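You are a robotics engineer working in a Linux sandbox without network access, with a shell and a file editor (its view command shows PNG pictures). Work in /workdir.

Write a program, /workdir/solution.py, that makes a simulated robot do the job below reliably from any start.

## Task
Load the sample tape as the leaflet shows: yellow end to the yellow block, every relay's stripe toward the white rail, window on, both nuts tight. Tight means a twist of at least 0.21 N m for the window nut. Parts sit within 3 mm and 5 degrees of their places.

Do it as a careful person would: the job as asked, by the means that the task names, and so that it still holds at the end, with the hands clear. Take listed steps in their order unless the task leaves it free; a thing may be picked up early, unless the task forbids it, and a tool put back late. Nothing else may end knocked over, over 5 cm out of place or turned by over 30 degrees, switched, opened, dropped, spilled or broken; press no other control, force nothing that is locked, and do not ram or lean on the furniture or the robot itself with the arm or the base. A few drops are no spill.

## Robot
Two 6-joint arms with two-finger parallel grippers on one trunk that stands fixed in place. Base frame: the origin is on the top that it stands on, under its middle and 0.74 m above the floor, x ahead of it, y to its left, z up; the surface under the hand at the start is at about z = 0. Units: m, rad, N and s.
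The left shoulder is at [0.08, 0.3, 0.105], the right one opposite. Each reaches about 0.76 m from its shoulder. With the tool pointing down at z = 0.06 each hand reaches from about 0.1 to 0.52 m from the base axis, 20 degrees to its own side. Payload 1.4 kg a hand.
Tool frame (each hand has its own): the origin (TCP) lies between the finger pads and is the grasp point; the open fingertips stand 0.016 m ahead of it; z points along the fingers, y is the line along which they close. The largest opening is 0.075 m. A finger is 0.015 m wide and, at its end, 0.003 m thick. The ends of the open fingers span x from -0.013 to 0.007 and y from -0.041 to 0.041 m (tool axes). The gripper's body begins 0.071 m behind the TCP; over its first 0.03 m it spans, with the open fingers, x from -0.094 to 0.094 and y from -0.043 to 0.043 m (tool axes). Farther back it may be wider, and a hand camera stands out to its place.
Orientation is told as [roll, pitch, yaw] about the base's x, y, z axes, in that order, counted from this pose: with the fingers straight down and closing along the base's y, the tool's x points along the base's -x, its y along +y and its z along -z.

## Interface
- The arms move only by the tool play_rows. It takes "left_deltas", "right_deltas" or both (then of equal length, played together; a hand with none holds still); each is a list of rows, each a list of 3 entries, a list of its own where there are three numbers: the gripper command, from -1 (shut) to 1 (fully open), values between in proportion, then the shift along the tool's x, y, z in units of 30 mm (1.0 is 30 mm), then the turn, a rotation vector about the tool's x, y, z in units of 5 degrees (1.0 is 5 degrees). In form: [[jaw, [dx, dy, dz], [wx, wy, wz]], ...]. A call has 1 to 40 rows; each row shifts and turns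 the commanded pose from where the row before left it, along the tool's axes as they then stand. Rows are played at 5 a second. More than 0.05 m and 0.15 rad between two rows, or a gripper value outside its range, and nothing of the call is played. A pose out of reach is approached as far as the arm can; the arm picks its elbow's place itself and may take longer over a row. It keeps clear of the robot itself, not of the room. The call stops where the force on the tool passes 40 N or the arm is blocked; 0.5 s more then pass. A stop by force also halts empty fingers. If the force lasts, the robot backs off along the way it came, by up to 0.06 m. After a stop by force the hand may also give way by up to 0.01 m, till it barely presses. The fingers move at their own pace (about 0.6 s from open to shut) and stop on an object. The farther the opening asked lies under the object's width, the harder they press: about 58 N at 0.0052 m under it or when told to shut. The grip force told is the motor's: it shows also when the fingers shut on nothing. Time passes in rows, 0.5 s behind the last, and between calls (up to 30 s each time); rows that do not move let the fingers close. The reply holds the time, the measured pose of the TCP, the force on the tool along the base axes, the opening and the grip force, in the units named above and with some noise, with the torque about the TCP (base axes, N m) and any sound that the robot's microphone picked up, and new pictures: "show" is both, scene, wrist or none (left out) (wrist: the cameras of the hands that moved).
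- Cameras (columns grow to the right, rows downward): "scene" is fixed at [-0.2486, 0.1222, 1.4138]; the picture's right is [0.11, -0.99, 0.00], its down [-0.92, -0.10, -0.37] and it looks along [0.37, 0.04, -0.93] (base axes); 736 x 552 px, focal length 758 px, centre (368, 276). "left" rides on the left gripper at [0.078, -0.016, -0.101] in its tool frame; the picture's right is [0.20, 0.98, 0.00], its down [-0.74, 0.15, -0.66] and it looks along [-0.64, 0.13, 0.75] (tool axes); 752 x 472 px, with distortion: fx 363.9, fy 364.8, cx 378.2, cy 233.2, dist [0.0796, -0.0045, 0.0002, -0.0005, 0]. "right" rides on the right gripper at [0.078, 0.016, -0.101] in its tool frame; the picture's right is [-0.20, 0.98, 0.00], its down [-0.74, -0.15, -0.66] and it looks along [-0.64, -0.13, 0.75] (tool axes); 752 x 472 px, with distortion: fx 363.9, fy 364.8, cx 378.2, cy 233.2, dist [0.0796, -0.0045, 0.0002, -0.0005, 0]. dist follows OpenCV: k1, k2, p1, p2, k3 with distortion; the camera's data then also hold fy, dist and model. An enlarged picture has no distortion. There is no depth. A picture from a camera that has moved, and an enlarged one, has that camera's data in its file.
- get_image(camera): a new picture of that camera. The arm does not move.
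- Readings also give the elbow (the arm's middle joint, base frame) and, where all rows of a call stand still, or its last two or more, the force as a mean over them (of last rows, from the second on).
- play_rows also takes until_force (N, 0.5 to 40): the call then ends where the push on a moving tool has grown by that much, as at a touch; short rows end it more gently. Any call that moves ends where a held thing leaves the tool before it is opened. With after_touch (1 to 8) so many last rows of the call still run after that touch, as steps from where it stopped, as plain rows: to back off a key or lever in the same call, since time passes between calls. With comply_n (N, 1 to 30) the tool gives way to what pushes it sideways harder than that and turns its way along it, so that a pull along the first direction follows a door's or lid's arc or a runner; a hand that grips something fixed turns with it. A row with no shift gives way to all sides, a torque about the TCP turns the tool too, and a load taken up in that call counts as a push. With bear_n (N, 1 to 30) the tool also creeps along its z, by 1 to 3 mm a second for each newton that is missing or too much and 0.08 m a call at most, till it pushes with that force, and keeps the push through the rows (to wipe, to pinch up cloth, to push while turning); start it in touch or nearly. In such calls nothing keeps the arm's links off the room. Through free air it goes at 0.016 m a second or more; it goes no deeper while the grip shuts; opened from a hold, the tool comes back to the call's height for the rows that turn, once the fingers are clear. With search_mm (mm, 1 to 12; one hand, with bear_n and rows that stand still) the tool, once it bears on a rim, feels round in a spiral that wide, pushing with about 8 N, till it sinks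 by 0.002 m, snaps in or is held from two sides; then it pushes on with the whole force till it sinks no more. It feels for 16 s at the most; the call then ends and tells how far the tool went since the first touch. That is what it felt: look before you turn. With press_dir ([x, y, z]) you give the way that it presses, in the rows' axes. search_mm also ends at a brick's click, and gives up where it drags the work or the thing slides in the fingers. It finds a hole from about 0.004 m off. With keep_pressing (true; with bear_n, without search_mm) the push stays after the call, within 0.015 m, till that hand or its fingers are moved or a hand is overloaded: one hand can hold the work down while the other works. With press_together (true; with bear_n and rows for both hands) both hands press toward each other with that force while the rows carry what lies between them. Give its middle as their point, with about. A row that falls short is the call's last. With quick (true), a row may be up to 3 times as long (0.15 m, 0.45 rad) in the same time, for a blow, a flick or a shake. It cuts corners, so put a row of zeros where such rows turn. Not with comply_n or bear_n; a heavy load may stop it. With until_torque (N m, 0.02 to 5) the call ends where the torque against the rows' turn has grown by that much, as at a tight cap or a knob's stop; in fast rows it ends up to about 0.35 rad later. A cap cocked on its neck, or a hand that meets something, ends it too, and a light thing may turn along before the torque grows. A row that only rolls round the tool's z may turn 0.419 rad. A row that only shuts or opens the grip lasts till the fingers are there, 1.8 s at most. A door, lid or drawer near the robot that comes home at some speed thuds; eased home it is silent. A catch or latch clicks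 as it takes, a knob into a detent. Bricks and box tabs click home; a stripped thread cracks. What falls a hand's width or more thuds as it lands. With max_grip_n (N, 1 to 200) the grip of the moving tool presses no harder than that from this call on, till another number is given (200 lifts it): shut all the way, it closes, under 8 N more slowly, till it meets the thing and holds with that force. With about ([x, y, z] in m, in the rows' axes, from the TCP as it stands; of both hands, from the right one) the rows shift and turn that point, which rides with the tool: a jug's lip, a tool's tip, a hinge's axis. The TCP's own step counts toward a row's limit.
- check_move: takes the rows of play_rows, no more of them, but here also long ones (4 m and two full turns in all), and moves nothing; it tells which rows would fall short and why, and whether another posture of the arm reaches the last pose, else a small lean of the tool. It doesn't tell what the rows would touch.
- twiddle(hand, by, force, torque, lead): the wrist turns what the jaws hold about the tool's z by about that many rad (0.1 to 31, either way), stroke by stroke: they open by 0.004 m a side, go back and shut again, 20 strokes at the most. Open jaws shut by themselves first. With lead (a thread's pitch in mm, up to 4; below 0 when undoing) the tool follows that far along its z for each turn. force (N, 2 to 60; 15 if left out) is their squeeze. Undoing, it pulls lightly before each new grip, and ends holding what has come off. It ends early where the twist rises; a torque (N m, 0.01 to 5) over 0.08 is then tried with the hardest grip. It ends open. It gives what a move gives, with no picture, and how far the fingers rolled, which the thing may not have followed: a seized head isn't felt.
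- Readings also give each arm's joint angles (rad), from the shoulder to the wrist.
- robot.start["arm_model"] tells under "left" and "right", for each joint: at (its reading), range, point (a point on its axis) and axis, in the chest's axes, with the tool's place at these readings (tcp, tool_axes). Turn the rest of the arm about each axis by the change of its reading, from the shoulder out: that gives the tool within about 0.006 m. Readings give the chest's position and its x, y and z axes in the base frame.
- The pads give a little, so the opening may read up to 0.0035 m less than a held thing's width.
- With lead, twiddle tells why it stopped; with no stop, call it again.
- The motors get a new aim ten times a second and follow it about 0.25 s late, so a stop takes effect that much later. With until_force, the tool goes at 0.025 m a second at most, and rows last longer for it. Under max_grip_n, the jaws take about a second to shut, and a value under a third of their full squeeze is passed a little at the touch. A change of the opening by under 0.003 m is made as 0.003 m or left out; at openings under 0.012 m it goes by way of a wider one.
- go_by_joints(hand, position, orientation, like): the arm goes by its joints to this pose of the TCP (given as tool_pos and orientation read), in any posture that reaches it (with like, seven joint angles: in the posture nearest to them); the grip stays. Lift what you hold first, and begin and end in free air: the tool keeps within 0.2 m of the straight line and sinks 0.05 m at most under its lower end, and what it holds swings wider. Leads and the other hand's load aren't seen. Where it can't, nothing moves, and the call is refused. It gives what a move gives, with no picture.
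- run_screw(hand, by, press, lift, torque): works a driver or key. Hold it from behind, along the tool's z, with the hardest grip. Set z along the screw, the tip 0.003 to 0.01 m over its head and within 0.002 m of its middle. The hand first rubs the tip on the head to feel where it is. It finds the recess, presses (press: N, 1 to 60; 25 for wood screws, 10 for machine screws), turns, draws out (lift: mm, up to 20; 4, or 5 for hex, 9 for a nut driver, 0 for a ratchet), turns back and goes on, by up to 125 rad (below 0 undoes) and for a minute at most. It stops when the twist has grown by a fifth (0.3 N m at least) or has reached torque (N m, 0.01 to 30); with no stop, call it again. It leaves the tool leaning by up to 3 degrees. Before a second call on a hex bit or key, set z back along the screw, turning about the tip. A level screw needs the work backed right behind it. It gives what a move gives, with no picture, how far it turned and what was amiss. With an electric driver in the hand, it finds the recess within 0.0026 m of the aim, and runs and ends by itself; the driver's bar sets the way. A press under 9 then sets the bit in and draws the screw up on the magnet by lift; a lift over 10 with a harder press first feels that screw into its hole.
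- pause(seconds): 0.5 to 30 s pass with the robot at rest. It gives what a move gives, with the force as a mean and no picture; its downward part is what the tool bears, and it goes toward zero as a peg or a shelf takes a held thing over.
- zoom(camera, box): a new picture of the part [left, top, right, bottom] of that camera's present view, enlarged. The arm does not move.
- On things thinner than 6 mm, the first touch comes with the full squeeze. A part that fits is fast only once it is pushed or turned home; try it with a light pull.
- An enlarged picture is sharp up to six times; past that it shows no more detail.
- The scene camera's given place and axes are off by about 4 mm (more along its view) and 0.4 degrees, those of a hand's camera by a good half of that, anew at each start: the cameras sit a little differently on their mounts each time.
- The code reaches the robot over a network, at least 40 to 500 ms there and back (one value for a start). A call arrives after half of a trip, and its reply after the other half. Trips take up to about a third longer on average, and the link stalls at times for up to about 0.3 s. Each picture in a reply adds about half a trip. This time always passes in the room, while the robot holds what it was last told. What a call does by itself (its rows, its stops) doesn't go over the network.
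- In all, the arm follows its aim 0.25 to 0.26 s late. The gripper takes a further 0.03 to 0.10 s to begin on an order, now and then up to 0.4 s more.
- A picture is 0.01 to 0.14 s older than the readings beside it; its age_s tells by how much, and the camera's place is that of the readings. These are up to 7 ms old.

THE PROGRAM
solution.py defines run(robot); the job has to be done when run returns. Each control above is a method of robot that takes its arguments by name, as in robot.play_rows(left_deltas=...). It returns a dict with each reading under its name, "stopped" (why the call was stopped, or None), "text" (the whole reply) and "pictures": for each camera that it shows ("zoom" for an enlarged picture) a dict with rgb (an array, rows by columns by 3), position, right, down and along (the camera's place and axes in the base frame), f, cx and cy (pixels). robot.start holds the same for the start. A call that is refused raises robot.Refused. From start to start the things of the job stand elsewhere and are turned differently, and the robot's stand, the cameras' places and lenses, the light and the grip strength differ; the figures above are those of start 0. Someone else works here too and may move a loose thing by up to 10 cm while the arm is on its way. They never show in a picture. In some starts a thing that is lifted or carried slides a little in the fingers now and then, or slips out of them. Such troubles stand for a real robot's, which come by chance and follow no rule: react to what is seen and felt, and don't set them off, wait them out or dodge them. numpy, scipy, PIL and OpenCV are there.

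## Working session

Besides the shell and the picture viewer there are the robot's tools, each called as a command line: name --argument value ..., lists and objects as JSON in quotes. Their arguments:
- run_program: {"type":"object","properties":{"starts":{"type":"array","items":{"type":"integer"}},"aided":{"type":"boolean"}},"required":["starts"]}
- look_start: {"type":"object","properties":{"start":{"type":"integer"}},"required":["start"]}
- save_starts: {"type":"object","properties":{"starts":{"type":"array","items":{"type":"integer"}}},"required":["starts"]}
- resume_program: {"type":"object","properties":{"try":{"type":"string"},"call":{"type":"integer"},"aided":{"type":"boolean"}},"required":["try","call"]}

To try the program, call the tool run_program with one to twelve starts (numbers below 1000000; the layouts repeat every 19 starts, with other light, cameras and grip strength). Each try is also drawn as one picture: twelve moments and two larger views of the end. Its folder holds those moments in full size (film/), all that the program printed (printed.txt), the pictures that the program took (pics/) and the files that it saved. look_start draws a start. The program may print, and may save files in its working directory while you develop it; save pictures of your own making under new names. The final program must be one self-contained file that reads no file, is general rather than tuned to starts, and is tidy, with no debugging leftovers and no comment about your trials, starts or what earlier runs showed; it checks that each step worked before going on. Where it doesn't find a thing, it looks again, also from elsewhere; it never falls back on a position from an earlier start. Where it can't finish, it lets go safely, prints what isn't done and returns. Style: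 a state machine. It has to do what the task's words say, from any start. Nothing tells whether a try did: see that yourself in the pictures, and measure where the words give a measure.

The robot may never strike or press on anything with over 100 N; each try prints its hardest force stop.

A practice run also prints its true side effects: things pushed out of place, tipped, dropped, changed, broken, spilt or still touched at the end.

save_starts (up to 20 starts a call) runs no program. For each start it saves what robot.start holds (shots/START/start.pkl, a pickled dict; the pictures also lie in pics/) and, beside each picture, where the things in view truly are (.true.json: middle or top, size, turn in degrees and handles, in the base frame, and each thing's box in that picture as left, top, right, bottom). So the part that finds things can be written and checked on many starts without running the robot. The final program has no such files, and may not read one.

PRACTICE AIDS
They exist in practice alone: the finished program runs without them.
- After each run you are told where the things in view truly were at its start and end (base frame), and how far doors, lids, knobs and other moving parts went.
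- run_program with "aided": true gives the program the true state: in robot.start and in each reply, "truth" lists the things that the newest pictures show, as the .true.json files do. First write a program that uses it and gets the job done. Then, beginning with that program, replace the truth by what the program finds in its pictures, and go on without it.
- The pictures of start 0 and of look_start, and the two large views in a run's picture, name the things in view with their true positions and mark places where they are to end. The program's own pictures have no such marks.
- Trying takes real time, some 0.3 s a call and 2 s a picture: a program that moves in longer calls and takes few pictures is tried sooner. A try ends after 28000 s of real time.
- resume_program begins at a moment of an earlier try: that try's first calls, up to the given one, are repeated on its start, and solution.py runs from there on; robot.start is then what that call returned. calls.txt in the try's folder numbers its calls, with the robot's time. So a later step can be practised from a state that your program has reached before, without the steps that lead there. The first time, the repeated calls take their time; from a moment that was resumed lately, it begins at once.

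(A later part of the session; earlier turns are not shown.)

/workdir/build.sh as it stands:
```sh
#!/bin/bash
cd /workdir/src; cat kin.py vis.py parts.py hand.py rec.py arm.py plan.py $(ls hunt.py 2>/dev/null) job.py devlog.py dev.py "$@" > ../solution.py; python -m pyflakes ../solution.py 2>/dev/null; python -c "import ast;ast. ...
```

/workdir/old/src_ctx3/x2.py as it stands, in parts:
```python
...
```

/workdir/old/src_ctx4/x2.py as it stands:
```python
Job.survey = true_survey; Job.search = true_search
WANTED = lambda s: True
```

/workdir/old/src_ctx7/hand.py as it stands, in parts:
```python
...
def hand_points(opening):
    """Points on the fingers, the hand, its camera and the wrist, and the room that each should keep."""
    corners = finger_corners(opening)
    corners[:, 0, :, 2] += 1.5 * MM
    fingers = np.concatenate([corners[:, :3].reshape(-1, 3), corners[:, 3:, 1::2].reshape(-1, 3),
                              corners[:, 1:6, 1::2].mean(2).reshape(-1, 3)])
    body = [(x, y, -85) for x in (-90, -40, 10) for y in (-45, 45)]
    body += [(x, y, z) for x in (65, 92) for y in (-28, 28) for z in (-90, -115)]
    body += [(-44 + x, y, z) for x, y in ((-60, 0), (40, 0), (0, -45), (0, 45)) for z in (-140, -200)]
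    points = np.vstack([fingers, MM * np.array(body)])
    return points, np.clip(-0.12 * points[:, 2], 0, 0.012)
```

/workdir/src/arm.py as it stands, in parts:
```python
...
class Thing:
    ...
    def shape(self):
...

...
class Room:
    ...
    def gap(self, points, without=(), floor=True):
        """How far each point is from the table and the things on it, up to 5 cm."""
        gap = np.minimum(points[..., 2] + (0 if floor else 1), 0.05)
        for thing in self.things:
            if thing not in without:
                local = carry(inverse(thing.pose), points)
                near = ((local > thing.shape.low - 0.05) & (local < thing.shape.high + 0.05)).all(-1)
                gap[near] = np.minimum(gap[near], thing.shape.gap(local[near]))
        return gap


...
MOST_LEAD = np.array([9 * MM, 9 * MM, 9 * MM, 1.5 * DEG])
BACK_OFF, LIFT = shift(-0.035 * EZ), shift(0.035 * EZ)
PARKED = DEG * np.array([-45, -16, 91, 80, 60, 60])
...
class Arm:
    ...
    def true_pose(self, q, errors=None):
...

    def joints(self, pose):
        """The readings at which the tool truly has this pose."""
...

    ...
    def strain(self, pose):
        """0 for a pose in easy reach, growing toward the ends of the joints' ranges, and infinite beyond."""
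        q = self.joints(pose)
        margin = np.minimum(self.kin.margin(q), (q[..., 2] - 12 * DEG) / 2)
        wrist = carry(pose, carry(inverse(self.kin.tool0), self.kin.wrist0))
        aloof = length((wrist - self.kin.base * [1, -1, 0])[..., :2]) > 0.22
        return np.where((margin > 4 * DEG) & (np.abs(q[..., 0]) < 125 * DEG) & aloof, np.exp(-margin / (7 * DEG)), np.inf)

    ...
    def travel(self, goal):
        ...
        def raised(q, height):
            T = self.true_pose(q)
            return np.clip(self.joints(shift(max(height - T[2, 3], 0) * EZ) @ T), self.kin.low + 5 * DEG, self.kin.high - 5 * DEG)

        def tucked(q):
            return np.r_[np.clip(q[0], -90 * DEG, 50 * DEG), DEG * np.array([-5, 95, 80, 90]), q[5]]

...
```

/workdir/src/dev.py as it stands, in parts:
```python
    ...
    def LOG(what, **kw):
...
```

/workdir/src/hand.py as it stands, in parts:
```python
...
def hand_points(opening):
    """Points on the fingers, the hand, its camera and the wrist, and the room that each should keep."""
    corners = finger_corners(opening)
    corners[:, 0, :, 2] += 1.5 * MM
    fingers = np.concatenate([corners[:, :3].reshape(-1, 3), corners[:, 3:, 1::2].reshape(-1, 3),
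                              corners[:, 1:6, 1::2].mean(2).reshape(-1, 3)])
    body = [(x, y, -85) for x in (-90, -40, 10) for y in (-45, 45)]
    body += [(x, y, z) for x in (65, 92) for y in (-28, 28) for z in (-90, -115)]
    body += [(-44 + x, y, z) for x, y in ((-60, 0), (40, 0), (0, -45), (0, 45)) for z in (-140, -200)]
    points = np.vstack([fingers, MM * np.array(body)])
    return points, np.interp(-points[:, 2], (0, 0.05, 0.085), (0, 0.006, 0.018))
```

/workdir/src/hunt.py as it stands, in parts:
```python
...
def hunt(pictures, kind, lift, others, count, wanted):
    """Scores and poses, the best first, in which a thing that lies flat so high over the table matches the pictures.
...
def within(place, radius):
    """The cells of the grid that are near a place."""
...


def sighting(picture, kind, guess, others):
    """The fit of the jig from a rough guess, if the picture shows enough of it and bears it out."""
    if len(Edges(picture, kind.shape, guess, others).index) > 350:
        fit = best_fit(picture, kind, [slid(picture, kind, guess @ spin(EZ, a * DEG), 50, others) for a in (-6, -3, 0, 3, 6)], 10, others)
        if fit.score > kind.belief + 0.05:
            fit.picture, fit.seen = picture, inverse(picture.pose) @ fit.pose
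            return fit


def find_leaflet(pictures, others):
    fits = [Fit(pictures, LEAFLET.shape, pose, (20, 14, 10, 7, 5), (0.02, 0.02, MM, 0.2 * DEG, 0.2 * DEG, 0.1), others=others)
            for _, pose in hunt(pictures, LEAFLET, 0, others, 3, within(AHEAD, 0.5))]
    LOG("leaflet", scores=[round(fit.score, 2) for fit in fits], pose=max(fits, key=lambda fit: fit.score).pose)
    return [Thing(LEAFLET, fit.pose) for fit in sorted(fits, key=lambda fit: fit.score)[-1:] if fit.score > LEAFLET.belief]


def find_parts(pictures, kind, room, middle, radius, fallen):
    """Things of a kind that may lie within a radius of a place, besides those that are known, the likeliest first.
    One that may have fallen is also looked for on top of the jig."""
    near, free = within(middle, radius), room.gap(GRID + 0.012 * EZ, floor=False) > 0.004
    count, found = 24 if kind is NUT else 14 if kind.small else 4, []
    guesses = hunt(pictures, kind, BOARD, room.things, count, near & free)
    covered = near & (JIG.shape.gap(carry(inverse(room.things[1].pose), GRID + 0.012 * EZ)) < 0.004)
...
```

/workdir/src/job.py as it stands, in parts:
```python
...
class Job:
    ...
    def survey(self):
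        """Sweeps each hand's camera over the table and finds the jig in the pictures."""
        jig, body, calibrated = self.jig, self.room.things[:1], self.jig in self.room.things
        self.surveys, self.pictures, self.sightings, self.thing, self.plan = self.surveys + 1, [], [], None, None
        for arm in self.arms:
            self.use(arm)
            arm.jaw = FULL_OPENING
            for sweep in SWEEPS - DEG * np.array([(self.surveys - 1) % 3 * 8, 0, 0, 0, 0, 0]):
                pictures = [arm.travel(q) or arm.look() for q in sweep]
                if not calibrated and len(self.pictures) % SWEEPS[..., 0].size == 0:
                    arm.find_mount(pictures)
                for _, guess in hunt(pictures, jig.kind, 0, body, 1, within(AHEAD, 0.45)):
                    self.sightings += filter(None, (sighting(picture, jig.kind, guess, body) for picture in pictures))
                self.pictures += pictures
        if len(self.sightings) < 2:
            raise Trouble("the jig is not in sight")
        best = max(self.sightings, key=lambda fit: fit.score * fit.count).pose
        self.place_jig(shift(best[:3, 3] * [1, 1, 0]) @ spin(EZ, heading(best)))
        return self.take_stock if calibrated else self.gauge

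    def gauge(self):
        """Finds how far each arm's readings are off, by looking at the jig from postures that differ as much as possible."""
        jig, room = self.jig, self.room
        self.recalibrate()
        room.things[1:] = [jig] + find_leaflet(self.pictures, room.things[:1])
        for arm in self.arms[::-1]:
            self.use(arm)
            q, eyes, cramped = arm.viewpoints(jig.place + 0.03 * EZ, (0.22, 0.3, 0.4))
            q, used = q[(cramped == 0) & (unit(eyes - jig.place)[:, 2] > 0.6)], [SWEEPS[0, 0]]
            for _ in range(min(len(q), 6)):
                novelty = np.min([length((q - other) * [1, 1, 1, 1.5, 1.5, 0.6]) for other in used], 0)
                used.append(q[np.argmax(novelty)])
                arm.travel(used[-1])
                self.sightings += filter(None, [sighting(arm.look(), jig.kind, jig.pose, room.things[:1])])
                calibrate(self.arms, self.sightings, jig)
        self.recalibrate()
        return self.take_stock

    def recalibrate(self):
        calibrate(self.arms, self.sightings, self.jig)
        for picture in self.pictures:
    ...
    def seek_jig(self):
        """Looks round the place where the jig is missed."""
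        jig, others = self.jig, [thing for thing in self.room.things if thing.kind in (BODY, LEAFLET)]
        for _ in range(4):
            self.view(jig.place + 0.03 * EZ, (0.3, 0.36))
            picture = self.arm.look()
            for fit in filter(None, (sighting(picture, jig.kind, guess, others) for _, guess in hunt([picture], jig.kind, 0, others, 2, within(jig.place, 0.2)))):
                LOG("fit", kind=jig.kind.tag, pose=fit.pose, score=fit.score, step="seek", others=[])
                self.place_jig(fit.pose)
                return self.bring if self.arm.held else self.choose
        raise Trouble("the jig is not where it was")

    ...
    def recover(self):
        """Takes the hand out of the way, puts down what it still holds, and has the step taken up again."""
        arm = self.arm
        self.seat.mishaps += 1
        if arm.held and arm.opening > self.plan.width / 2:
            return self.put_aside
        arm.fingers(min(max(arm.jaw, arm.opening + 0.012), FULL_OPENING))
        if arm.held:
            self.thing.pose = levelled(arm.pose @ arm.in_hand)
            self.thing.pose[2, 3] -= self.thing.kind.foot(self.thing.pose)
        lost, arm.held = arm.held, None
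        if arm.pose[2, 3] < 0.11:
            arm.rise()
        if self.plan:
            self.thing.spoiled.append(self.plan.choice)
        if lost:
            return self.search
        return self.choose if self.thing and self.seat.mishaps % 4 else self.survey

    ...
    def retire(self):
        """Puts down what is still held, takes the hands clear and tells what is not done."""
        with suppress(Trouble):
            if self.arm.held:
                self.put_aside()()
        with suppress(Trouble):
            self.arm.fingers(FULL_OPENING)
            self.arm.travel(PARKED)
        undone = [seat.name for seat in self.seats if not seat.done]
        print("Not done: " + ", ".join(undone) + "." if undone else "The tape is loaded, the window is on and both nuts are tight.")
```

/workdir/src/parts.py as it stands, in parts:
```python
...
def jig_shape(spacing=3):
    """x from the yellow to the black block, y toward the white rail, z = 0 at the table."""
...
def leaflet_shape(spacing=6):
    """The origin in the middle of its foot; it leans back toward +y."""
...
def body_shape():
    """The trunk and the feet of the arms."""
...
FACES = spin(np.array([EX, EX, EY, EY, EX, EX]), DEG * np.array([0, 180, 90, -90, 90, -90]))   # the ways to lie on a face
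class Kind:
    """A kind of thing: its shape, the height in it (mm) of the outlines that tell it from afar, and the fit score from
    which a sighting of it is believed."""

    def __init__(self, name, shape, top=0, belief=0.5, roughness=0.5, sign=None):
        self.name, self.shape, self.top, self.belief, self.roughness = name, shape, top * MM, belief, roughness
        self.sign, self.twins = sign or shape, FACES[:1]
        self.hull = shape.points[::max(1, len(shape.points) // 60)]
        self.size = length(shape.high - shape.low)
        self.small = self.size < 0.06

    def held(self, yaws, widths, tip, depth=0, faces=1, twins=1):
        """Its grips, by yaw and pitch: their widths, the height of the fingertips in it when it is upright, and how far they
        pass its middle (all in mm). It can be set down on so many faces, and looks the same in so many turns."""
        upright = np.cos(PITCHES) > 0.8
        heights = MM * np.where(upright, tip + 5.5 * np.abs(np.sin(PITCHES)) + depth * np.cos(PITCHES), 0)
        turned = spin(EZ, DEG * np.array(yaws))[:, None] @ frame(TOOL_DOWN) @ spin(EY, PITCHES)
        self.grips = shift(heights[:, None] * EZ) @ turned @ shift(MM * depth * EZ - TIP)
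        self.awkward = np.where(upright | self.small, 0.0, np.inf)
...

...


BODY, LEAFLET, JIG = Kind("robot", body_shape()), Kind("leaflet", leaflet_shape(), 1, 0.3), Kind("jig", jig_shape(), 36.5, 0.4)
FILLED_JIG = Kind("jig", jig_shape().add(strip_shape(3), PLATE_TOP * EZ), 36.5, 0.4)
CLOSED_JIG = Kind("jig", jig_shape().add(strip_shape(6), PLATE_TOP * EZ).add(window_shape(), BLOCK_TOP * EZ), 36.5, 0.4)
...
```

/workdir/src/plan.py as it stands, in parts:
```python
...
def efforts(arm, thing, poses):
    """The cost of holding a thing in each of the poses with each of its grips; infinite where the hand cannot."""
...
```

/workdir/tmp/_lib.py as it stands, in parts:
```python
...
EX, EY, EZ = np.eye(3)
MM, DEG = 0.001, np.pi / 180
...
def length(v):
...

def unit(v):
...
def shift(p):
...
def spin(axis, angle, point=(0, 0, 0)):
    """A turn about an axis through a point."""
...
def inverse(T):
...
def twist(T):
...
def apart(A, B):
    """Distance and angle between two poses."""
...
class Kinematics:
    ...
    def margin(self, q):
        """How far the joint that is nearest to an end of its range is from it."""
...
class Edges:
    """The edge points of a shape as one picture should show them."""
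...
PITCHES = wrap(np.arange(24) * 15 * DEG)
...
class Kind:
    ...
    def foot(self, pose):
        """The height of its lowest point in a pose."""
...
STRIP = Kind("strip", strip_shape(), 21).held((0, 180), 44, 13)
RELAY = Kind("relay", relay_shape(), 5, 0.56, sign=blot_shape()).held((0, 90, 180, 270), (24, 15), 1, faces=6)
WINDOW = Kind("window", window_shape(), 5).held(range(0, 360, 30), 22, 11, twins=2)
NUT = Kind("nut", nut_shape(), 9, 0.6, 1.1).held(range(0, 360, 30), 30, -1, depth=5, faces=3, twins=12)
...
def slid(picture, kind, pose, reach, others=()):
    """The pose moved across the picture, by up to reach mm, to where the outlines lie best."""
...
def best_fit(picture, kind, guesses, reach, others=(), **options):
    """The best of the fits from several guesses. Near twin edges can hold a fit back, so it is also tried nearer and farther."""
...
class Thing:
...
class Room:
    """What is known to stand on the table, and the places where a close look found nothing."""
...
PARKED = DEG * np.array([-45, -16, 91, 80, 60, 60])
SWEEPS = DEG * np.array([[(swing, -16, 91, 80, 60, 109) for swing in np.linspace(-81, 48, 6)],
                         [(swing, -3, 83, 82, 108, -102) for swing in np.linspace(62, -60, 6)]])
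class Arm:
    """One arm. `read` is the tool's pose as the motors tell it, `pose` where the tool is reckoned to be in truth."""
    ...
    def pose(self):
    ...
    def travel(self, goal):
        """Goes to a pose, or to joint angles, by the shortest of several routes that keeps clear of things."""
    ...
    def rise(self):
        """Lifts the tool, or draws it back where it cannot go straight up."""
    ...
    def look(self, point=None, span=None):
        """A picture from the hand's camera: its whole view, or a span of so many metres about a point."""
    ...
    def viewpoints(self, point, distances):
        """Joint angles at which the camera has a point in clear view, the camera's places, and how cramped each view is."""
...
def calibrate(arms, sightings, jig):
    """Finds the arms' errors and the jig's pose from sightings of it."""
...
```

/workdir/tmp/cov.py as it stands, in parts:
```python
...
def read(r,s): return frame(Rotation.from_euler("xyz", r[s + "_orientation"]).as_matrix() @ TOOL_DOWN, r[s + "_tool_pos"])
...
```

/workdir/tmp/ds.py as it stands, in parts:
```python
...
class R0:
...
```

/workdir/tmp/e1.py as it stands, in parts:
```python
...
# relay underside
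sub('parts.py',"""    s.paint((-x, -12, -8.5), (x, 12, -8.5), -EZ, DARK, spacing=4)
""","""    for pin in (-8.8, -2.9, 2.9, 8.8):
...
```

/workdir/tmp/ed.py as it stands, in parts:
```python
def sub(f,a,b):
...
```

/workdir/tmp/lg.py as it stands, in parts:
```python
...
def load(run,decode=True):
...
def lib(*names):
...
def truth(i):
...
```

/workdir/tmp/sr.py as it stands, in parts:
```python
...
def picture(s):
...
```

```bash
cd /workdir; cat src/devlog.py src/dev.py; cat tmp/ed.py; cat tmp/p1.py tmp/p2.py; cat tmp/replay.py tmp/g1.py; ls runs | tail -30
```

```text
import pickle as _pickle, time as _time


class Logged:
    """Development only: records every call and reply."""
    def __init__(self, robot):
        self._r = robot; self.start = robot.start; self.Refused = robot.Refused
        self._f = open("log.pkl", "wb"); self._n = 0; self.truth = robot.start.get("truth"); self.time = 0
        self._put("start", {}, robot.start)

    def _put(self, name, kw, r):
        r = dict(r)
        if r.get("pictures"):
            r["pictures"] = {c: dict(p, rgb=cv2.imencode(".png", p["rgb"])[1]) for c, p in r["pictures"].items()}
        _pickle.dump((name, kw, r), self._f); self._f.flush()

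    def note(self, what, **kw):
        _pickle.dump(("note", dict(kw, what=what, call=self._n, time=self.time), {}), self._f); self._f.flush()

    def __getattr__(self, name):
        fn = getattr(self._r, name)
        def call(**kw):
            r = fn(**kw); self._n += 1
            self.truth = r.get("truth", self.truth); self.time = r.get("time", self.time)
            self._put(name, kw, r)
            return r
        return call


KINDS = {"tape jig": JIG, "carrier strip": STRIP, "relay": RELAY, "jig window": WINDOW, "window nut": NUT, "leaflet": LEAFLET}
def true_thing(t):
    k = KINDS[t["name"]]; c = np.array(t["centre"]); R = spin(EZ, t["yaw"] * DEG)
    off = {JIG: (0, 0, -c[2]), STRIP: (0, 0, -.0105), WINDOW: (0, 0, -.0125), LEAFLET: (0, -.0965, -c[2])}.get(k, (0, 0, 0))
    return Thing(k, shift(c) @ R @ shift(off))

for _n, _k in list(globals().items()):
    if isinstance(_k, Kind): _k.tag = _n

_look = Arm.look
def logged_look(self, *a):
    p = _look(self, *a); LOG("picture", side=self.side, pose=p.pose, tool=p.tool, opening=p.opening, q=p.q, mount=self.mount); return p
Arm.look = logged_look

import io as _io, base64 as _b64, zlib as _zlib
def snapshot(job):
    names = {id(v): k for k, v in globals().items() if isinstance(v, (type, Kind))}
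    names.update({id(v.shape): k + ".shape" for k, v in globals().items() if isinstance(v, Kind)})
    names[id(job.robot)] = "robot"
    class P(_pickle.Pickler):
        def persistent_id(self, o): return names.get(id(o))
    if job.pictures: return ""
    f = _io.BytesIO(); P(f).dump(job); return _b64.b64encode(_zlib.compress(f.getvalue())).decode()

def restore(text, robot):
    class U(_pickle.Unpickler):
        def persistent_load(self, name): return eval(name, globals(), dict(robot=robot))
    return U(_io.BytesIO(_zlib.decompress(_b64.b64decode(text)))).load()

RESUME = None
def run(robot):
    global LOG
    robot = Logged(robot)
    job = restore(RESUME[1], robot) if RESUME else None
    def LOG(what, **kw):
        robot.note(what, **kw)
        if what == "state": robot.note("snapshot", name=kw["name"], text=snapshot(job))
    try:
        if RESUME: job.run(getattr(job, RESUME[0]))
        else:
            job = Job(robot); job.run(job.survey)
    except Trouble as e:
        LOG("trouble", text=str(e)); print("TROUBLE", e)
def sub(f,a,b):
    f='/workdir/src/'+f; s=open(f).read(); assert s.count(a)==1,(f,a,s.count(a)); open(f,'w').write(s.replace(a,b))
from lg import *
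import time
G=lib('kin','vis','parts','hand','rec','arm','plan'); globals().update(G)
from ds import R0
KINDS = {"tape jig": JIG, "carrier strip": STRIP, "relay": RELAY, "jig window": WINDOW, "window nut": NUT, "leaflet": LEAFLET}
def true_thing(t):
    k = KINDS[t["name"]]; c = np.array(t["centre"]); R = spin(EZ, t["yaw"] * DEG)
    if k.small: R=R@spin(EY,t['tilt']*DEG)
    off = {JIG: (0, 0, -c[2]), STRIP: (0, 0, -.0105), WINDOW: (0, 0, -.0125), LEAFLET: (0, -.0965, -c[2])}.get(k, (0, 0, 0))
    return Thing(k, shift(c) @ R @ shift(off))
for i in range(19):
    st=pickle.load(open(f'/workdir/shots/{i}/start.pkl','rb')); room=Room(); arms=[Arm(R0(st),s,room) for s in('left','right')]
    room.things+=[true_thing(t) for t in truth(i) if t['name'] in KINDS]
    jig=[t for t in room.things if t.kind is JIG]
    if not jig: print(i,'no jig'); continue
    jig=jig[0]; loose=[t for t in room.things if t.kind in(STRIP,RELAY,WINDOW,NUT)]; out=[]; t0=time.time()
    for seat in leaflet_steps(jig):
        c=[t for t in loose if t.kind is seat.kind]
        if not c: out.append('-'); continue
        t=max(c,key=lambda t:t.place[1]); loose.remove(t); s=seat.kind.name[0].upper()
        for hop in range(4):
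            p=Plan(arms,t,seat); s+='%s%d'%(p.arm.side[0],round(PITCHES[p.choice[2]]/DEG))
            if not np.isfinite(p.cost): s+='!!!(%.2f,%.2f)'%tuple(t.place[:2]); break
            if p.rest is None: s+='(%.1f)'%p.cost; break
            t.pose=levelled(p.rest); t.pose[2,3]-=t.kind.foot(t.pose); s+='>'
        t.pose=seat.poses()[0]; seat.thing=t; out.append(s)
    print(i,' '.join(out),'%.0fs'%(time.time()-t0))
from snap import *
import time
job=snap('19_20',617); room=job.room; print([(t.kind.name,t.place.round(3)) for t in room.things])
seat=job.seat; t=job.thing
kind=NUT if sys.argv[1]=='n' else RELAY
if kind is RELAY:
    seat=job.seats[8]; job.jig.kind=FILLED_JIG; t.kind=RELAY; room.things=[x for x in room.things if x.kind is not NUT]
rng=np.random.default_rng(0); face=FACES[int(sys.argv[2])]
ys=np.arange(.5,-.61,-.1)
print('     '+' '.join('%7d'%(y*100) for y in ys))
for x in np.arange(.45,.04,-.08):
    row=''
    for y in ys:
        t.pose=shift([x,y,0])@spin(EZ,rng.uniform(0,6.3))@face; t.pose[2,3]-=kind.foot(t.pose)
        if room.gap(carry(t.pose,kind.hull),[t],floor=False).min()<.003: row+='       #'; continue
        s=''
        for hop in range(6):
            p=Plan(job.arms,t,seat)
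            if not np.isfinite(p.cost): s+='!'; break
            s+=p.arm.side[0]
            if p.rest is None: break
            t.pose=levelled(p.rest); t.pose[2,3]-=t.kind.foot(t.pose)
        row+='%8s'%s
    print('%4d'%(x*100),row,flush=True)
"""Replays the pictures of a logged run through survey/gauge/take_stock. python replay.py 18_11"""
from lg import *
import time,resource
from show import rundir
class Replay:
    class Refused(Exception): pass
    def __init__(s,run,limit=40):
        s.shots=[]; last=None
        with open(run+'/log.pkl','rb') as f:
            while len(s.shots)<limit:
                try: n,kw,r=pickle.load(f)
                except Exception: break
                if n=='start':
                    s.start=r
                    for c in r['pictures']: r['pictures'][c]=pic(r,c)
                elif n=='zoom': s.shots.append((last,r))
                elif n!='note' and 'left_tool_pos' in r: last=r
        s.k=0
    def play_rows(s,**kw): return dict(s.shots[min(s.k,len(s.shots)-1)][0],stopped=None,text='')
    go_by_joints=play_rows
    def zoom(s,**kw):
        r=s.shots[s.k][1]; s.k+=1; return dict(r,pictures=dict(zoom=pic(r)))
def mem(): return resource.getrusage(resource.RUSAGE_SELF).ru_maxrss//1024
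def report(G,things,st):
    T=truth(st); out=[]
    names={'strip':'carrier strip','window':'jig window','relay':'relay','nut':'window nut'}
    for t in things:
        c=[np.array(x['centre']) for x in T if x['name']==names.get(t.kind.name)]
        if c: out.append('%s%s:%.0f(%.2f)'%('' ,t.kind.name[0],1000*min(np.linalg.norm((x-t.place)[:2]) for x in c),getattr(t,'rank',0)))
    return ' '.join(out)
if __name__=='__main__':
    G=lib('kin','vis','parts','hand','rec','arm','plan','hunt','job'); import _lib
    t0=time.process_time()
    def LOG(what,**kw):
        if what in('found','leaflet') and '-v' in sys.argv: print('  ',what,kw.get('kind',''),'%.0fs %dMB'%(time.process_time()-t0,mem()),[t[0] for t in kw.get('things',[])])
    _lib.LOG=LOG
    for a in sys.argv[1:]:
        if a[0]=='-': continue
        t0=time.process_time(); print(a,'start %dMB'%mem())
        job=G['Job'](Replay(rundir(a))); state=job.survey
        while state!=job.choose:
            name=state.__name__; state=state(); print('  ',name,'%.0fs %dMB'%(time.process_time()-t0,mem()))
        print(report(G,job.room.things,int(a.split('_')[1])))
"""sightings of the survey, with overlays"""
from replay import *
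G=lib('kin','vis','parts','hand','rec','arm','plan','hunt','job'); globals().update(G); import _lib
_lib.LOG=lambda what,**kw: None
a=sys.argv[1]; job=Job(Replay(rundir(a))); job.survey(); ims=[]
T=[t for t in truth(int(a.split('_')[1])) if t['name']=='tape jig']; print(T and (T[0]['centre'],T[0]['yaw']))
for f in job.sightings:
    P=f.picture; print(P.arm.side,job.pictures.index(P),'%.2f'%f.score,f.count,(f.pose[:3,3]*1000).round(),round(heading(f.pose)/DEG,1),round(lean(f.pose)/DEG,1))
    im=draw(P,Edges(P,JIG.shape,f.pose)); cv2.putText(im,'%s %d %.2f'%(P.arm.side,job.pictures.index(P),f.score),(5,25),0,.9,(255,0,0),2); ims.append(im)
sheet(ims,'a',3,.6)
018_start1
018_start10
018_start11
018_start12
018_start15
018_start17
018_start3
018_start4
018_start6
018_start7
018_start9
019_start19
019_start20
019_start22
019_start26
019_start29
019_start36
020_start40
020_start42
020_start43
020_start44
020_start46
020_start47
021_start46
022_start21
022_start23
022_start24
022_start25
022_start27
022_start28
```

```bash
cd /workdir; cp -r src old/src_ctx8; cd tmp; cat > e30.py <<'EOF'
from ed import sub
# 1: room for the hand's body; margin round the leaflet
sub('hand.py','np.interp(-points[:, 2], (0, 0.05, 0.085), (0, 0.006, 0.018))','np.clip(-0.12 * points[:, 2], 0, 0.012)')
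sub('parts.py','''    """A kind of thing: its shape, the height in it (mm) of the outlines that tell it from afar, and the fit score from
    which a sighting of it is believed."""

    def __init__(self, name, shape, top=0, belief=0.5, roughness=0.5, sign=None):
        self.name, self.shape, self.top, self.belief, self.roughness = name, shape, top * MM, belief, roughness
        self.sign, self.twins = sign or shape, FACES[:1]''','''    """A kind of thing: its shape, the height in it (mm) of the outlines that tell it from afar, and the fit score from
    which a sighting of it is believed. The hands give it a berth where its place is known only roughly."""

    def __init__(self, name, shape, top=0, belief=0.5, roughness=0.5, sign=None, berth=0.0):
        self.name, self.shape, self.top, self.belief, self.roughness = name, shape, top * MM, belief, roughness
        self.sign, self.berth, self.twins = sign or shape, berth, FACES[:1]''')
sub('parts.py','''BODY, LEAFLET, JIG = Kind("robot", body_shape()), Kind("leaflet", leaflet_shape(), 1, 0.3), Kind("jig", jig_shape(), 36.5, 0.4)
''','''BODY = Kind("robot", body_shape())
LEAFLET = Kind("leaflet", leaflet_shape(), 1, 0.3, berth=0.008)
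JIG = Kind("jig", jig_shape(), 36.5, 0.4)
''')
sub('arm.py','gap[near] = np.minimum(gap[near], thing.shape.gap(local[near]))','gap[near] = np.minimum(gap[near], thing.shape.gap(local[near]) - thing.kind.berth)')
# 3: via points with a bent elbow
sub('arm.py','''            T = self.true_pose(q)
            return np.clip(self.joints(shift(max(height - T[2, 3], 0) * EZ) @ T), self.kin.low + 5 * DEG, self.kin.high - 5 * DEG)
''','''            T = self.true_pose(q)
            q = np.clip(self.joints(shift(max(height - T[2, 3], 0) * EZ) @ T), self.kin.low + 5 * DEG, self.kin.high - 5 * DEG)
            q[2] = max(q[2], LEAST_BEND)
            return q
''')
sub('arm.py','margin = np.minimum(self.kin.margin(q), (q[..., 2] - 12 * DEG) / 2)','margin = np.minimum(self.kin.margin(q), (q[..., 2] - LEAST_BEND) / 2 + 4 * DEG)')
sub('arm.py','BACK_OFF, LIFT =','LEAST_BEND = 20 * DEG              # of the elbow\nBACK_OFF, LIFT =')
EOF
python e30.py; python - <<'EOF'
import pickle,numpy as np
st=pickle.load(open('/workdir/shots/0/start.pkl','rb'))
print(np.degrees(np.array(st['arm_model']['left']['range'])).round(0))
EOF
python p1.py
```

```text
[[-148.  173.]
 [ -88.  118.]
 [   0.    0.]
 [   2.  175.]
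 [ -88.   88.]
 [   2.  178.]
 [-118.  118.]]
0 Sl0(0.1) Rl0(0.4) Rl-15(0.5) Rl-30(0.6) Rl-30(0.9) Rl-15(0.4) Rl-30(0.6) Rr0>l0(0.3) Rr0>l0(0.3) Wl-15(0.2) Nl0(0.3) Nr0>l0(0.2) 5s
1 Sl-15>r-15(0.2) Rl0(0.5) Rl0(0.7) Rr-15(0.5) Rr-15(0.4) Rr-15(0.5) Rr-15(0.3) Rr-15(0.3) - Wl-15(0.2) Nr0>l0(0.2) - 3s
2 Sl15(0.7) Rl0(0.4) Rr-90>l45>l0(0.3) Rr-30(0.7) Rr-30(0.6) Rr-30(0.8) Rr-60>l0(0.3) Rr-15(0.4) Rr-15(0.3) Wl-15(0.2) Nl0(0.5) Nr0(0.3) 5s
3 Sl-15>l0(0.1) Rl0(0.3) Rl-15(0.7) Rl-15(0.4) Rr-15(0.5) Rr-15(0.7) Rr-15(0.3) Rr0(1.0) - Wl0(0.1) Nl0(0.6) Nr0(0.5) 1s
4 Sl0(0.2) Rl0(0.3) Rl0(0.4) Rl-15(0.3) Rl-15(0.4) Rl-15(0.3) Rl-30(0.6) Rr0>l0(0.3) Rr0>l0(0.3) Wl-15(0.2) Nr-15>l0(0.2) Nr-30>l0(0.2) 7s
5 Sl0(0.2) Rl0(0.3) Rl0(0.3) Rr-15>l0(0.3) Rl-15(0.3) Rl-15(0.5) Rr0>l0(0.3) Rr0>l0(0.3) Rr-15>l0(0.3) Wl-15(0.2) Nr0>l0(0.2) Nr30>l0(0.2) 10s
6 Sl0(0.2) Rl0(0.3) Rl0(0.3) Rr-15(0.6) Rr-15(0.7) Rr-15(0.4) Rr-15(0.4) Rr-15(0.4) - Wl-15(0.2) Nr0>l0(0.2) Nr0(0.3) 3s
7 Sl-15(0.2) Rl0(0.6) Rl15(0.4) Rl-15(0.3) Rr-15>l0(0.3) Rl0(0.4) Rl-15(0.5) Rr0>l0(0.3) Rr-30(0.7) Wl-15(0.2) Nl0(0.2) Nl0(0.7) 3s
8 Sl0(0.1) Rl-15(0.5) Rl-30>l0(0.3) Rl0(0.3) Rl-15(0.4) Rl-15(0.7) Rr30>l0(0.3) Rr0>l0(0.3) Rr-15(0.5) Wl-15(0.2) Nl0(0.2) Nr-15>l0(0.2) 7s
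9 Sl15(0.6) Rl0(0.3) Rl0(0.3) Rr-120>l45>l0(0.3) Rl-15(0.4) Rr0>l0(0.3) Rr-15(0.4) Rr-15(0.7) Rr-15(0.4) Wl-15(0.2) Nr0>l0(0.3) Nr0(0.3) 8s
10 Sr0(0.2) Rr-15(0.3) Rr-15(0.3) Rr-60>r-15(0.3) Rr0(0.3) Rr0(0.3) Rr15(0.8) Rr-15(0.3) Rr0(0.3) Wl-15(0.3) Nr0(0.3) Nr0(0.2) 2s
11 Sl0(0.2) Rl15(0.9) Rl0(0.3) Rl0(0.4) Rl-15(0.3) Rl-15(0.4) Rr-60>l0(0.3) Rr0>l0(0.3) Rr-30(0.8) Wl-15(0.2) Nr-30>l0(0.2) Nr-30>l0(0.2) 8s
12 Sl0(0.1) Rl0(0.3) Rl-15(0.4) Rl-15(0.4) Rr-30(0.7) Rr-45(1.3) Rr-15(0.5) Rr-15(0.6) Rr-15(0.4) Wl-15(0.2) Nl0(0.5) Nr0(1.2) 1s
13 Sl15(0.4) Rl0(0.4) Rl0(0.4) Rl-15(0.6) Rl-15(0.4) Rl-45(1.4) Rl-30(0.6) Rr0>l0(0.3) - Wl-15(0.2) Nl0(0.3) Nr0>l0(0.2) 4s
14 Sl0(0.1) Rl0(0.4) Rl-15(0.3) Rr-30(0.7) Rr-30(0.7) Rr-30(0.8) Rr-15(0.6) Rr-15(0.5) - Wl-15(0.2) Nr-15>l0(0.2) Nr0(1.1) 3s
15 Sl0(0.5) Rl0(0.7) Rl45>l0(0.3) Rr-15(0.3) Rr-15(0.3) Rr-15(0.3) Rr-15(0.4) Rr0(0.4) Rr0(0.3) Wl-15(0.2) Nr0>l0(0.2) Nr0(0.2) 4s
16 Sl15(1.1) Rr-60>l-15(0.3) Rr-15(0.6) Rr-15(0.4) Rr-15(0.5) Rr-15(0.3) Rr-15(0.4) Rr-15(0.5) - Wl-15(0.1) Nr0>l0(0.2) Nr-15>r0(0.2) 8s
17 Sl0(0.1) Rl-15(0.3) Rl-15(0.4) Rl-15(1.1) Rr-30(0.7) Rr0>l0(0.3) Rr-15(0.4) Rr-15(0.3) Rr-15(0.5) Wl-15(0.2) Nr-30>l0(0.2) Nr-30>l0(0.2) 8s
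18 Sl0(0.1) Rl0(0.3) Rl0(0.3) Rl-15(0.4) Rl0(0.4) Rl-30(0.6) Rr-30>l0(0.3) Rr0>l0(0.3) Rr-60>l0(0.3) Wl-15(0.2) Nr-15>l0(0.2) Nr0>l0(0.2) 10s
```

```bash
cd /workdir/tmp; cat > p3.py <<'EOF'
from lg import *
G=lib('kin','vis','parts','hand','rec','arm','plan'); globals().update(G)
from ds import R0
st=pickle.load(open('/workdir/shots/4/start.pkl','rb')); room=Room(); arms=[Arm(R0(st),s,room) for s in('left','right')]
for kind,yaws in ((NUT,[0]),(RELAY,[0,22,45,67]),(STRIP,[0,30,60,90]),(WINDOW,[0,90])):
  for yaw in yaws:
    row=''
    for r in np.arange(.5,.74,.02):
        t=Thing(kind,shift([.06+r,-.3,0])@spin(EZ,yaw*DEG)); t.pose[2,3]-=kind.foot(t.pose)
        c=efforts(arms[1],t,t.pose[None])[0]; k=np.unravel_index(np.argmin(c),c.shape)
        q,e,cr=arms[1].viewpoints(t.place,(0.19,0.23,0.28))
        row+=' %.2f:%s/%d'%(r,'%d'%round(PITCHES[k[1]]/DEG) if np.isfinite(c.min()) else '!',len(q))
    print(kind.name,yaw,row)
EOF
python p3.py
```

```text
nut 0  0.50:-15/527 0.52:-30/462 0.54:-30/381 0.56:-30/325 0.58:-30/253 0.60:-45/219 0.62:-45/182 0.64:-45/128 0.66:!/73 0.68:!/52 0.70:!/39 0.72:!/26
relay 0  0.50:-15/527 0.52:-30/462 0.54:-30/381 0.56:-30/325 0.58:-30/253 0.60:-45/219 0.62:-45/182 0.64:-45/128 0.66:-45/73 0.68:!/52 0.70:!/39 0.72:!/26
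relay 22  0.50:-15/527 0.52:-30/462 0.54:-30/381 0.56:-30/325 0.58:-45/253 0.60:-45/219 0.62:-45/182 0.64:-45/128 0.66:!/73 0.68:!/52 0.70:!/39 0.72:!/26
relay 45  0.50:-30/527 0.52:-30/462 0.54:-30/381 0.56:-45/325 0.58:-45/253 0.60:-45/219 0.62:!/182 0.64:!/128 0.66:!/73 0.68:!/52 0.70:!/39 0.72:!/26
relay 67  0.50:-15/527 0.52:-30/462 0.54:-30/381 0.56:-30/325 0.58:-45/253 0.60:-45/219 0.62:-45/182 0.64:-45/128 0.66:!/73 0.68:!/52 0.70:!/39 0.72:!/26
strip 0  0.50:-15/443 0.52:-30/388 0.54:-30/320 0.56:-30/272 0.58:-30/212 0.60:!/176 0.62:!/159 0.64:!/114 0.66:!/57 0.68:!/35 0.70:!/27 0.72:!/18
strip 30  0.50:-30/443 0.52:-30/388 0.54:-30/320 0.56:-30/272 0.58:!/212 0.60:!/176 0.62:!/159 0.64:!/114 0.66:!/57 0.68:!/35 0.70:!/27 0.72:!/18
strip 60  0.50:-30/443 0.52:-30/388 0.54:30/320 0.56:30/272 0.58:!/212 0.60:!/176 0.62:!/159 0.64:!/114 0.66:!/57 0.68:!/35 0.70:!/27 0.72:!/18
strip 90  0.50:!/443 0.52:!/388 0.54:!/320 0.56:!/272 0.58:!/212 0.60:!/176 0.62:!/159 0.64:!/114 0.66:!/57 0.68:!/35 0.70:!/27 0.72:!/18
window 0  0.50:-15/443 0.52:-30/388 0.54:-30/320 0.56:-30/272 0.58:-30/212 0.60:!/176 0.62:!/159 0.64:!/114 0.66:!/57 0.68:!/35 0.70:!/27 0.72:!/18
window 90  0.50:-15/443 0.52:-30/388 0.54:-30/320 0.56:-30/272 0.58:-30/212 0.60:!/176 0.62:!/159 0.64:!/114 0.66:!/57 0.68:!/35 0.70:!/27 0.72:!/18
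```

```bash
cd /workdir/tmp; cat > p4.py <<'EOF'
from lg import *
for i in range(19):
    d={}
    for t in truth(i):
        c=np.array(t['centre'][:2]); r=min(np.linalg.norm(c-[.06,s*.3]) for s in(1,-1))
        if t['name'] in('carrier strip','relay','jig window','window nut'): d.setdefault(t['name'].split()[-1],[]).append(r)
    print(i,{k:round(float(max(v)),2) for k,v in d.items()})
EOF
python p4.py
```

```text
0 {'strip': 0.25, 'relay': 0.5, 'window': 0.37, 'nut': 0.42}
1 {'strip': 0.21, 'relay': 0.45, 'window': 0.37, 'nut': 0.17}
2 {'strip': 0.16, 'relay': 0.5, 'window': 0.36, 'nut': 0.28}
3 {'strip': 0.44, 'relay': 0.44, 'window': 0.21, 'nut': 0.46}
4 {'strip': 0.2, 'relay': 0.39, 'window': 0.44, 'nut': 0.57}
5 {'strip': 0.31, 'relay': 0.49, 'window': 0.47, 'nut': 0.35}
6 {'strip': 0.34, 'relay': 0.44, 'window': 0.18, 'nut': 0.38}
7 {'strip': 0.41, 'relay': 0.47, 'window': 0.43, 'nut': 0.34}
8 {'strip': 0.3, 'relay': 0.48, 'window': 0.42, 'nut': 0.49}
9 {'strip': 0.24, 'relay': 0.46, 'window': 0.34, 'nut': 0.29}
10 {'strip': 0.25, 'relay': 0.38, 'window': 0.33, 'nut': 0.29}
11 {'strip': 0.28, 'relay': 0.38, 'window': 0.44, 'nut': 0.54}
12 {'strip': 0.24, 'relay': 0.57, 'window': 0.38, 'nut': 0.49}
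13 {'strip': 0.24, 'relay': 0.52, 'window': 0.34, 'nut': 0.34}
14 {'strip': 0.3, 'relay': 0.37, 'window': 0.35, 'nut': 0.49}
15 {'strip': 0.2, 'relay': 0.43, 'window': 0.38, 'nut': 0.3}
16 {'strip': 0.23, 'relay': 0.42, 'window': 0.33, 'nut': 0.47}
17 {'strip': 0.23, 'relay': 0.44, 'window': 0.42, 'nut': 0.53}
18 {'strip': 0.23, 'relay': 0.52, 'window': 0.4, 'nut': 0.5}
```

```bash
cd /workdir/tmp; cat > e31.py <<'EOF'
from ed import sub
sub('hunt.py','''    if len(Edges(picture, kind.shape, guess, others).index) > 350:
        fit = best_fit(picture, kind, [slid(picture, kind, guess @ spin(EZ, a * DEG), 50, others) for a in (-6, -3, 0, 3, 6)], 10, others)
        if fit.score > kind.belief + 0.05:
            fit.picture, fit.seen = picture, inverse(picture.pose) @ fit.pose
            return fit
''','''    if len(Edges(picture, kind.shape, guess, others).index) > 350:
        fit = best_fit(picture, kind, [slid(picture, kind, guess @ spin(EZ, a * DEG), 50, others) for a in (-6, -3, 0, 3, 6)], 10, others)
        if fit.score > kind.belief + 0.05 and fit.count > 300:
            fit.picture, fit.seen = picture, inverse(picture.pose) @ fit.pose
            return fit


def spot(picture, jig, others):
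    """The sighting of the jig where it is believed to be, or else anywhere near there."""
    fit = sighting(picture, jig.kind, jig.pose, others)
    for _, guess in [] if fit else hunt([picture], jig.kind, 0, others, 2, within(jig.place, 0.2)):
        fit = fit or sighting(picture, jig.kind, guess, others)
    return fit


def agree(A, B):
    """Whether two sightings by arms that are not gauged can be of the same thing."""
    distance, angle = apart(A, B)
    return distance < 0.12 and angle < 25 * DEG
''')
sub('job.py','''        best = max(self.sightings, key=lambda fit: fit.score * fit.count).pose
''','''        best = max(self.sightings, key=lambda fit: fit.score * fit.count).pose
        self.sightings = [fit for fit in self.sightings if agree(fit.pose, best)]
''')
sub('job.py','''            q, used = q[(cramped == 0) & (unit(eyes - jig.place)[:, 2] > 0.6)], [SWEEPS[0, 0]]
            for _ in range(min(len(q), 6)):
                novelty = np.min([length((q - other) * [1, 1, 1, 1.5, 1.5, 0.6]) for other in used], 0)
                used.append(q[np.argmax(novelty)])
                arm.travel(used[-1])
                self.sightings += filter(None, [sighting(arm.look(), jig.kind, jig.pose, room.things[:1])])
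                calibrate(self.arms, self.sightings, jig)
''','''            q, used = q[(cramped == 0) & (unit(eyes - jig.place)[:, 2] > 0.6)], [SWEEPS[0, 0]]
            wanted = len(self.sightings) + 6
            while len(self.sightings) < wanted and len(used) <= min(len(q), 10):
                novelty = np.min([length((q - other) * [1, 1, 1, 1.5, 1.5, 0.6]) for other in used], 0)
                used.append(q[np.argmax(novelty)])
                arm.travel(used[-1])
                fit = spot(arm.look(), jig, room.things[:1])
                LOG("gauge", seen=bool(fit), score=fit and fit.score, off=fit and twist(inverse(jig.pose) @ fit.pose))
                if fit and agree(fit.pose, jig.pose):
                    self.sightings.append(fit)
                    calibrate(self.arms, self.sightings, jig)
''')
sub('job.py','''            picture = self.arm.look()
            for fit in filter(None, (sighting(picture, jig.kind, guess, others) for _, guess in hunt([picture], jig.kind, 0, others, 2, within(jig.place, 0.2)))):
                LOG''','''            fit = spot(self.arm.look(), jig, others)
            if fit:
                LOG''')
sub('job.py','''        if arm.pose[2, 3] < 0.11:
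            arm.rise()
        if self.plan:
            self.thing.spoiled''','''        with suppress(Trouble):
            arm.rise(0.11)
        if self.seat.mishaps % 2 == 0:
            arm.travel(PARKED)
        if self.plan:
            self.thing.spoiled''')
EOF
grep -n "rise" ../src/*.py | grep -v exp
```

```text
../src/arm.py:111:        """Commands the tool through these poses, in the motors' terms, one row each. False if a rise of torque ends that."""
../src/arm.py:220:    def rise(self):
../src/job.py:97:        arm.rise()
../src/job.py:300:        arm.rise()
../src/job.py:406:        """Turns the nut down in strokes until the twist rises, then on in small steps to its full twist."""
../src/job.py:432:        arm.rise()
../src/job.py:449:            arm.rise()
../src/job.py:459:            arm.rise()
```

```bash
cd /workdir/tmp; python show.py 22_28 | grep -n -i "trouble" | head -30; cat show.py | head -60
```

```text
174:202 364s trouble right arm: out of reach
176:204 366s trouble right arm: out of reach
180:207 369s trouble right arm: out of reach
182:209 370s trouble right arm: out of reach
184:211 372s trouble right arm: out of reach
186:213 374s trouble right arm: out of reach
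188:215 375s trouble right arm: out of reach
190:217 377s trouble right arm: out of reach
192:219 378s trouble right arm: out of reach
194:221 380s trouble right arm: out of reach
196:223 381s trouble right arm: out of reach
198:225 383s trouble right arm: out of reach
218:290 522s trouble no hand can take the relay
229:302 553s trouble no hand can take the relay
352:452 946s trouble right arm: out of reach
356:455 948s trouble right arm: out of reach
"""python show.py RUNDIR [from_call [to_call]] : print the notes; module: overlays"""
from lg import *
np.set_printoptions(precision=1,suppress=True,linewidth=200,sign=' ')
GAMMA=.7
def fmt(k,v):
    if k in('off','lead'): return '%s[%s|%s]'%(k,' '.join('%.1f'%x for x in v[:3]*1000),' '.join('%.1f'%x for x in np.degrees(v[3:])))
    if isinstance(v,np.ndarray) and v.shape==(4,4): return '%s(%.0f %.0f %.0f y%.0f t%.0f)'%(k if k!='pose' else '',*(v[:3,3]*1000),np.degrees(np.arctan2(v[1,0],v[0,0])),np.degrees(np.arccos(np.clip(v[2,2],-1,1))))
    if k in('opening','width'): return '%s=%.1f'%(k,v*1000)
    if isinstance(v,(float,np.floating)): return '%s=%.2f'%(k,v)
    if isinstance(v,tuple): return '%s=%s'%(k,tuple(int(x) for x in v))
    return str(v) if isinstance(v,str) else '%s=%s'%(k,v)
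def rundir(a):
    return glob.glob('/workdir/runs/%03d_start%s'%(int(a.split('_')[0]),a.split('_')[1]))[0]
def show(run,a=0,b=10**6,calls=False):
    n=0
    for name,kw,r in load(run):
        if name not in('note','start'):
            n+=1
            if a<=n<=b and (r.get('stopped') or calls or name in('twiddle',) or 'ound' in r.get('text','')): print('   #%d'%n,name,r.get('stopped'),' | '.join(l for l in r['text'].split('\n') if not l.startswith(('left_','right_','chest','time','truth')))[:400])
        if name=='note' and a<=kw['call']<=b and kw['what'] not in ('picture','snapshot'):
            print(kw['call'],'%.0fs'%kw['time'],kw['what'] if kw['what'] not in('fit','state') else '',' '.join(fmt(k,v) for k,v in kw.items() if k not in('what','call','time','others')))
def overlays(run,calls,G,name='a',cols=3,scale=.68):
    K={n:k for n,k in G.items() if type(k).__name__=='Kind'}; K.update({k.name:k for n,k in list(K.items())[::-1]}); ims=[]; n=0; P=None
    for nm,kw,r in load(run):
        if nm not in('note','start'):
            n+=1; P=None
            if r.get('pictures') and calls(n): P=G['Picture'](pic(r)); ims.append((255*(P.rgb/255.)**GAMMA).astype(np.uint8)); cv2.putText(ims[-1],str(n),(5,25),0,.9,(255,0,0),2); ci=0
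        elif nm=='note' and P is not None:
            if kw['what']=='picture': P.pose=kw['pose']; P.tool=kw['tool']; G['hide_fingers'](P,kw['opening'])
            if kw['what']=='fit':
                oth=[G['Thing'](K[k],p) for k,p in kw.get('others',[])] or ([last] if ci and 'others' not in kw else [])
                draw(P,G['Edges'](P,K[kw['kind']].shape,kw['pose'],oth),[(255,0,255),(0,255,255),(255,255,0)][ci%3],ims[-1]); ci+=1
                last=G['Thing'](K[kw['kind']],kw['pose'])
    sheet(ims,name,cols,scale)
if __name__=='__main__':
    if sys.argv[1]=='-p':
        G=lib('kin','vis','parts','hand','rec','arm'); s=sys.argv[3]
        want=(lambda n:int(s.split('-')[0])<=n<=int(s.split('-')[1])) if '-' in s else (lambda n:n in map(int,s.split(',')))
        overlays(rundir(sys.argv[2]),want,G,'a',*[f(x) for f,x in zip((int,float),sys.argv[4:])])
    else: show(rundir(sys.argv[1]),*map(int,sys.argv[2:]))
```

```bash
cd /workdir/tmp; python - <<'EOF'
s=open('e31.py').read()
i=s.index("sub('job.py','''        if arm.pose[2, 3] < 0.11:")
s=s[:i]+"""sub('job.py','''        if arm.pose[2, 3] < 0.11:
            arm.rise()
        if self.plan:
            self.thing.spoiled.append(self.plan.choice)
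        if lost:
            return self.search
''','''        self.lift_clear()
        if self.plan:
            self.thing.spoiled.append(self.plan.choice)
        if lost:
            return self.search
        if self.seat.mishaps % 2 == 0:
            arm.travel(PARKED)
''')
sub('job.py','''        if arm.pose[2, 3] < 0.11:
            arm.rise()
        rests =''','''        self.lift_clear()
        rests =''')
sub('job.py','''    def place_jig(self, pose):''','''    def lift_clear(self):
        if self.arm.pose[2, 3] < 0.11:
            with suppress(Trouble):
                self.arm.rise()

    def place_jig(self, pose):''')
"""
open('e31.py','w').write(s)
EOF
python e31.py; cd ..; ./build.sh x2.py; cd tmp; time python g1.py 22_28
```

```text
([0.219, 0.177, 0.029], -96.0)
left 1 0.52 753 [ 211.  139.   16.] -95.1 10.4
left 2 0.59 868 [ 196.  156.    7.] -95.6 5.2
left 3 0.62 915 [191. 178.  -3.] -95.8 7.2
left 4 0.77 555 [197. 199.  -2.] -95.4 7.1
left 5 0.74 742 [214. 220.  -3.] -95.4 8.0
left 6 0.62 791 [ 229.  218.    5.] -95.5 4.0
left 7 0.64 729 [ 211.  211.    1.] -95.7 6.4
left 8 0.60 617 [ 204.  194.    9.] -95.4 3.5
real	0m13.436s
user	0m14.379s
sys	0m0.325s
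```

```bash
cd /workdir; ./build.sh x2.py
```

```text
(no output)
```

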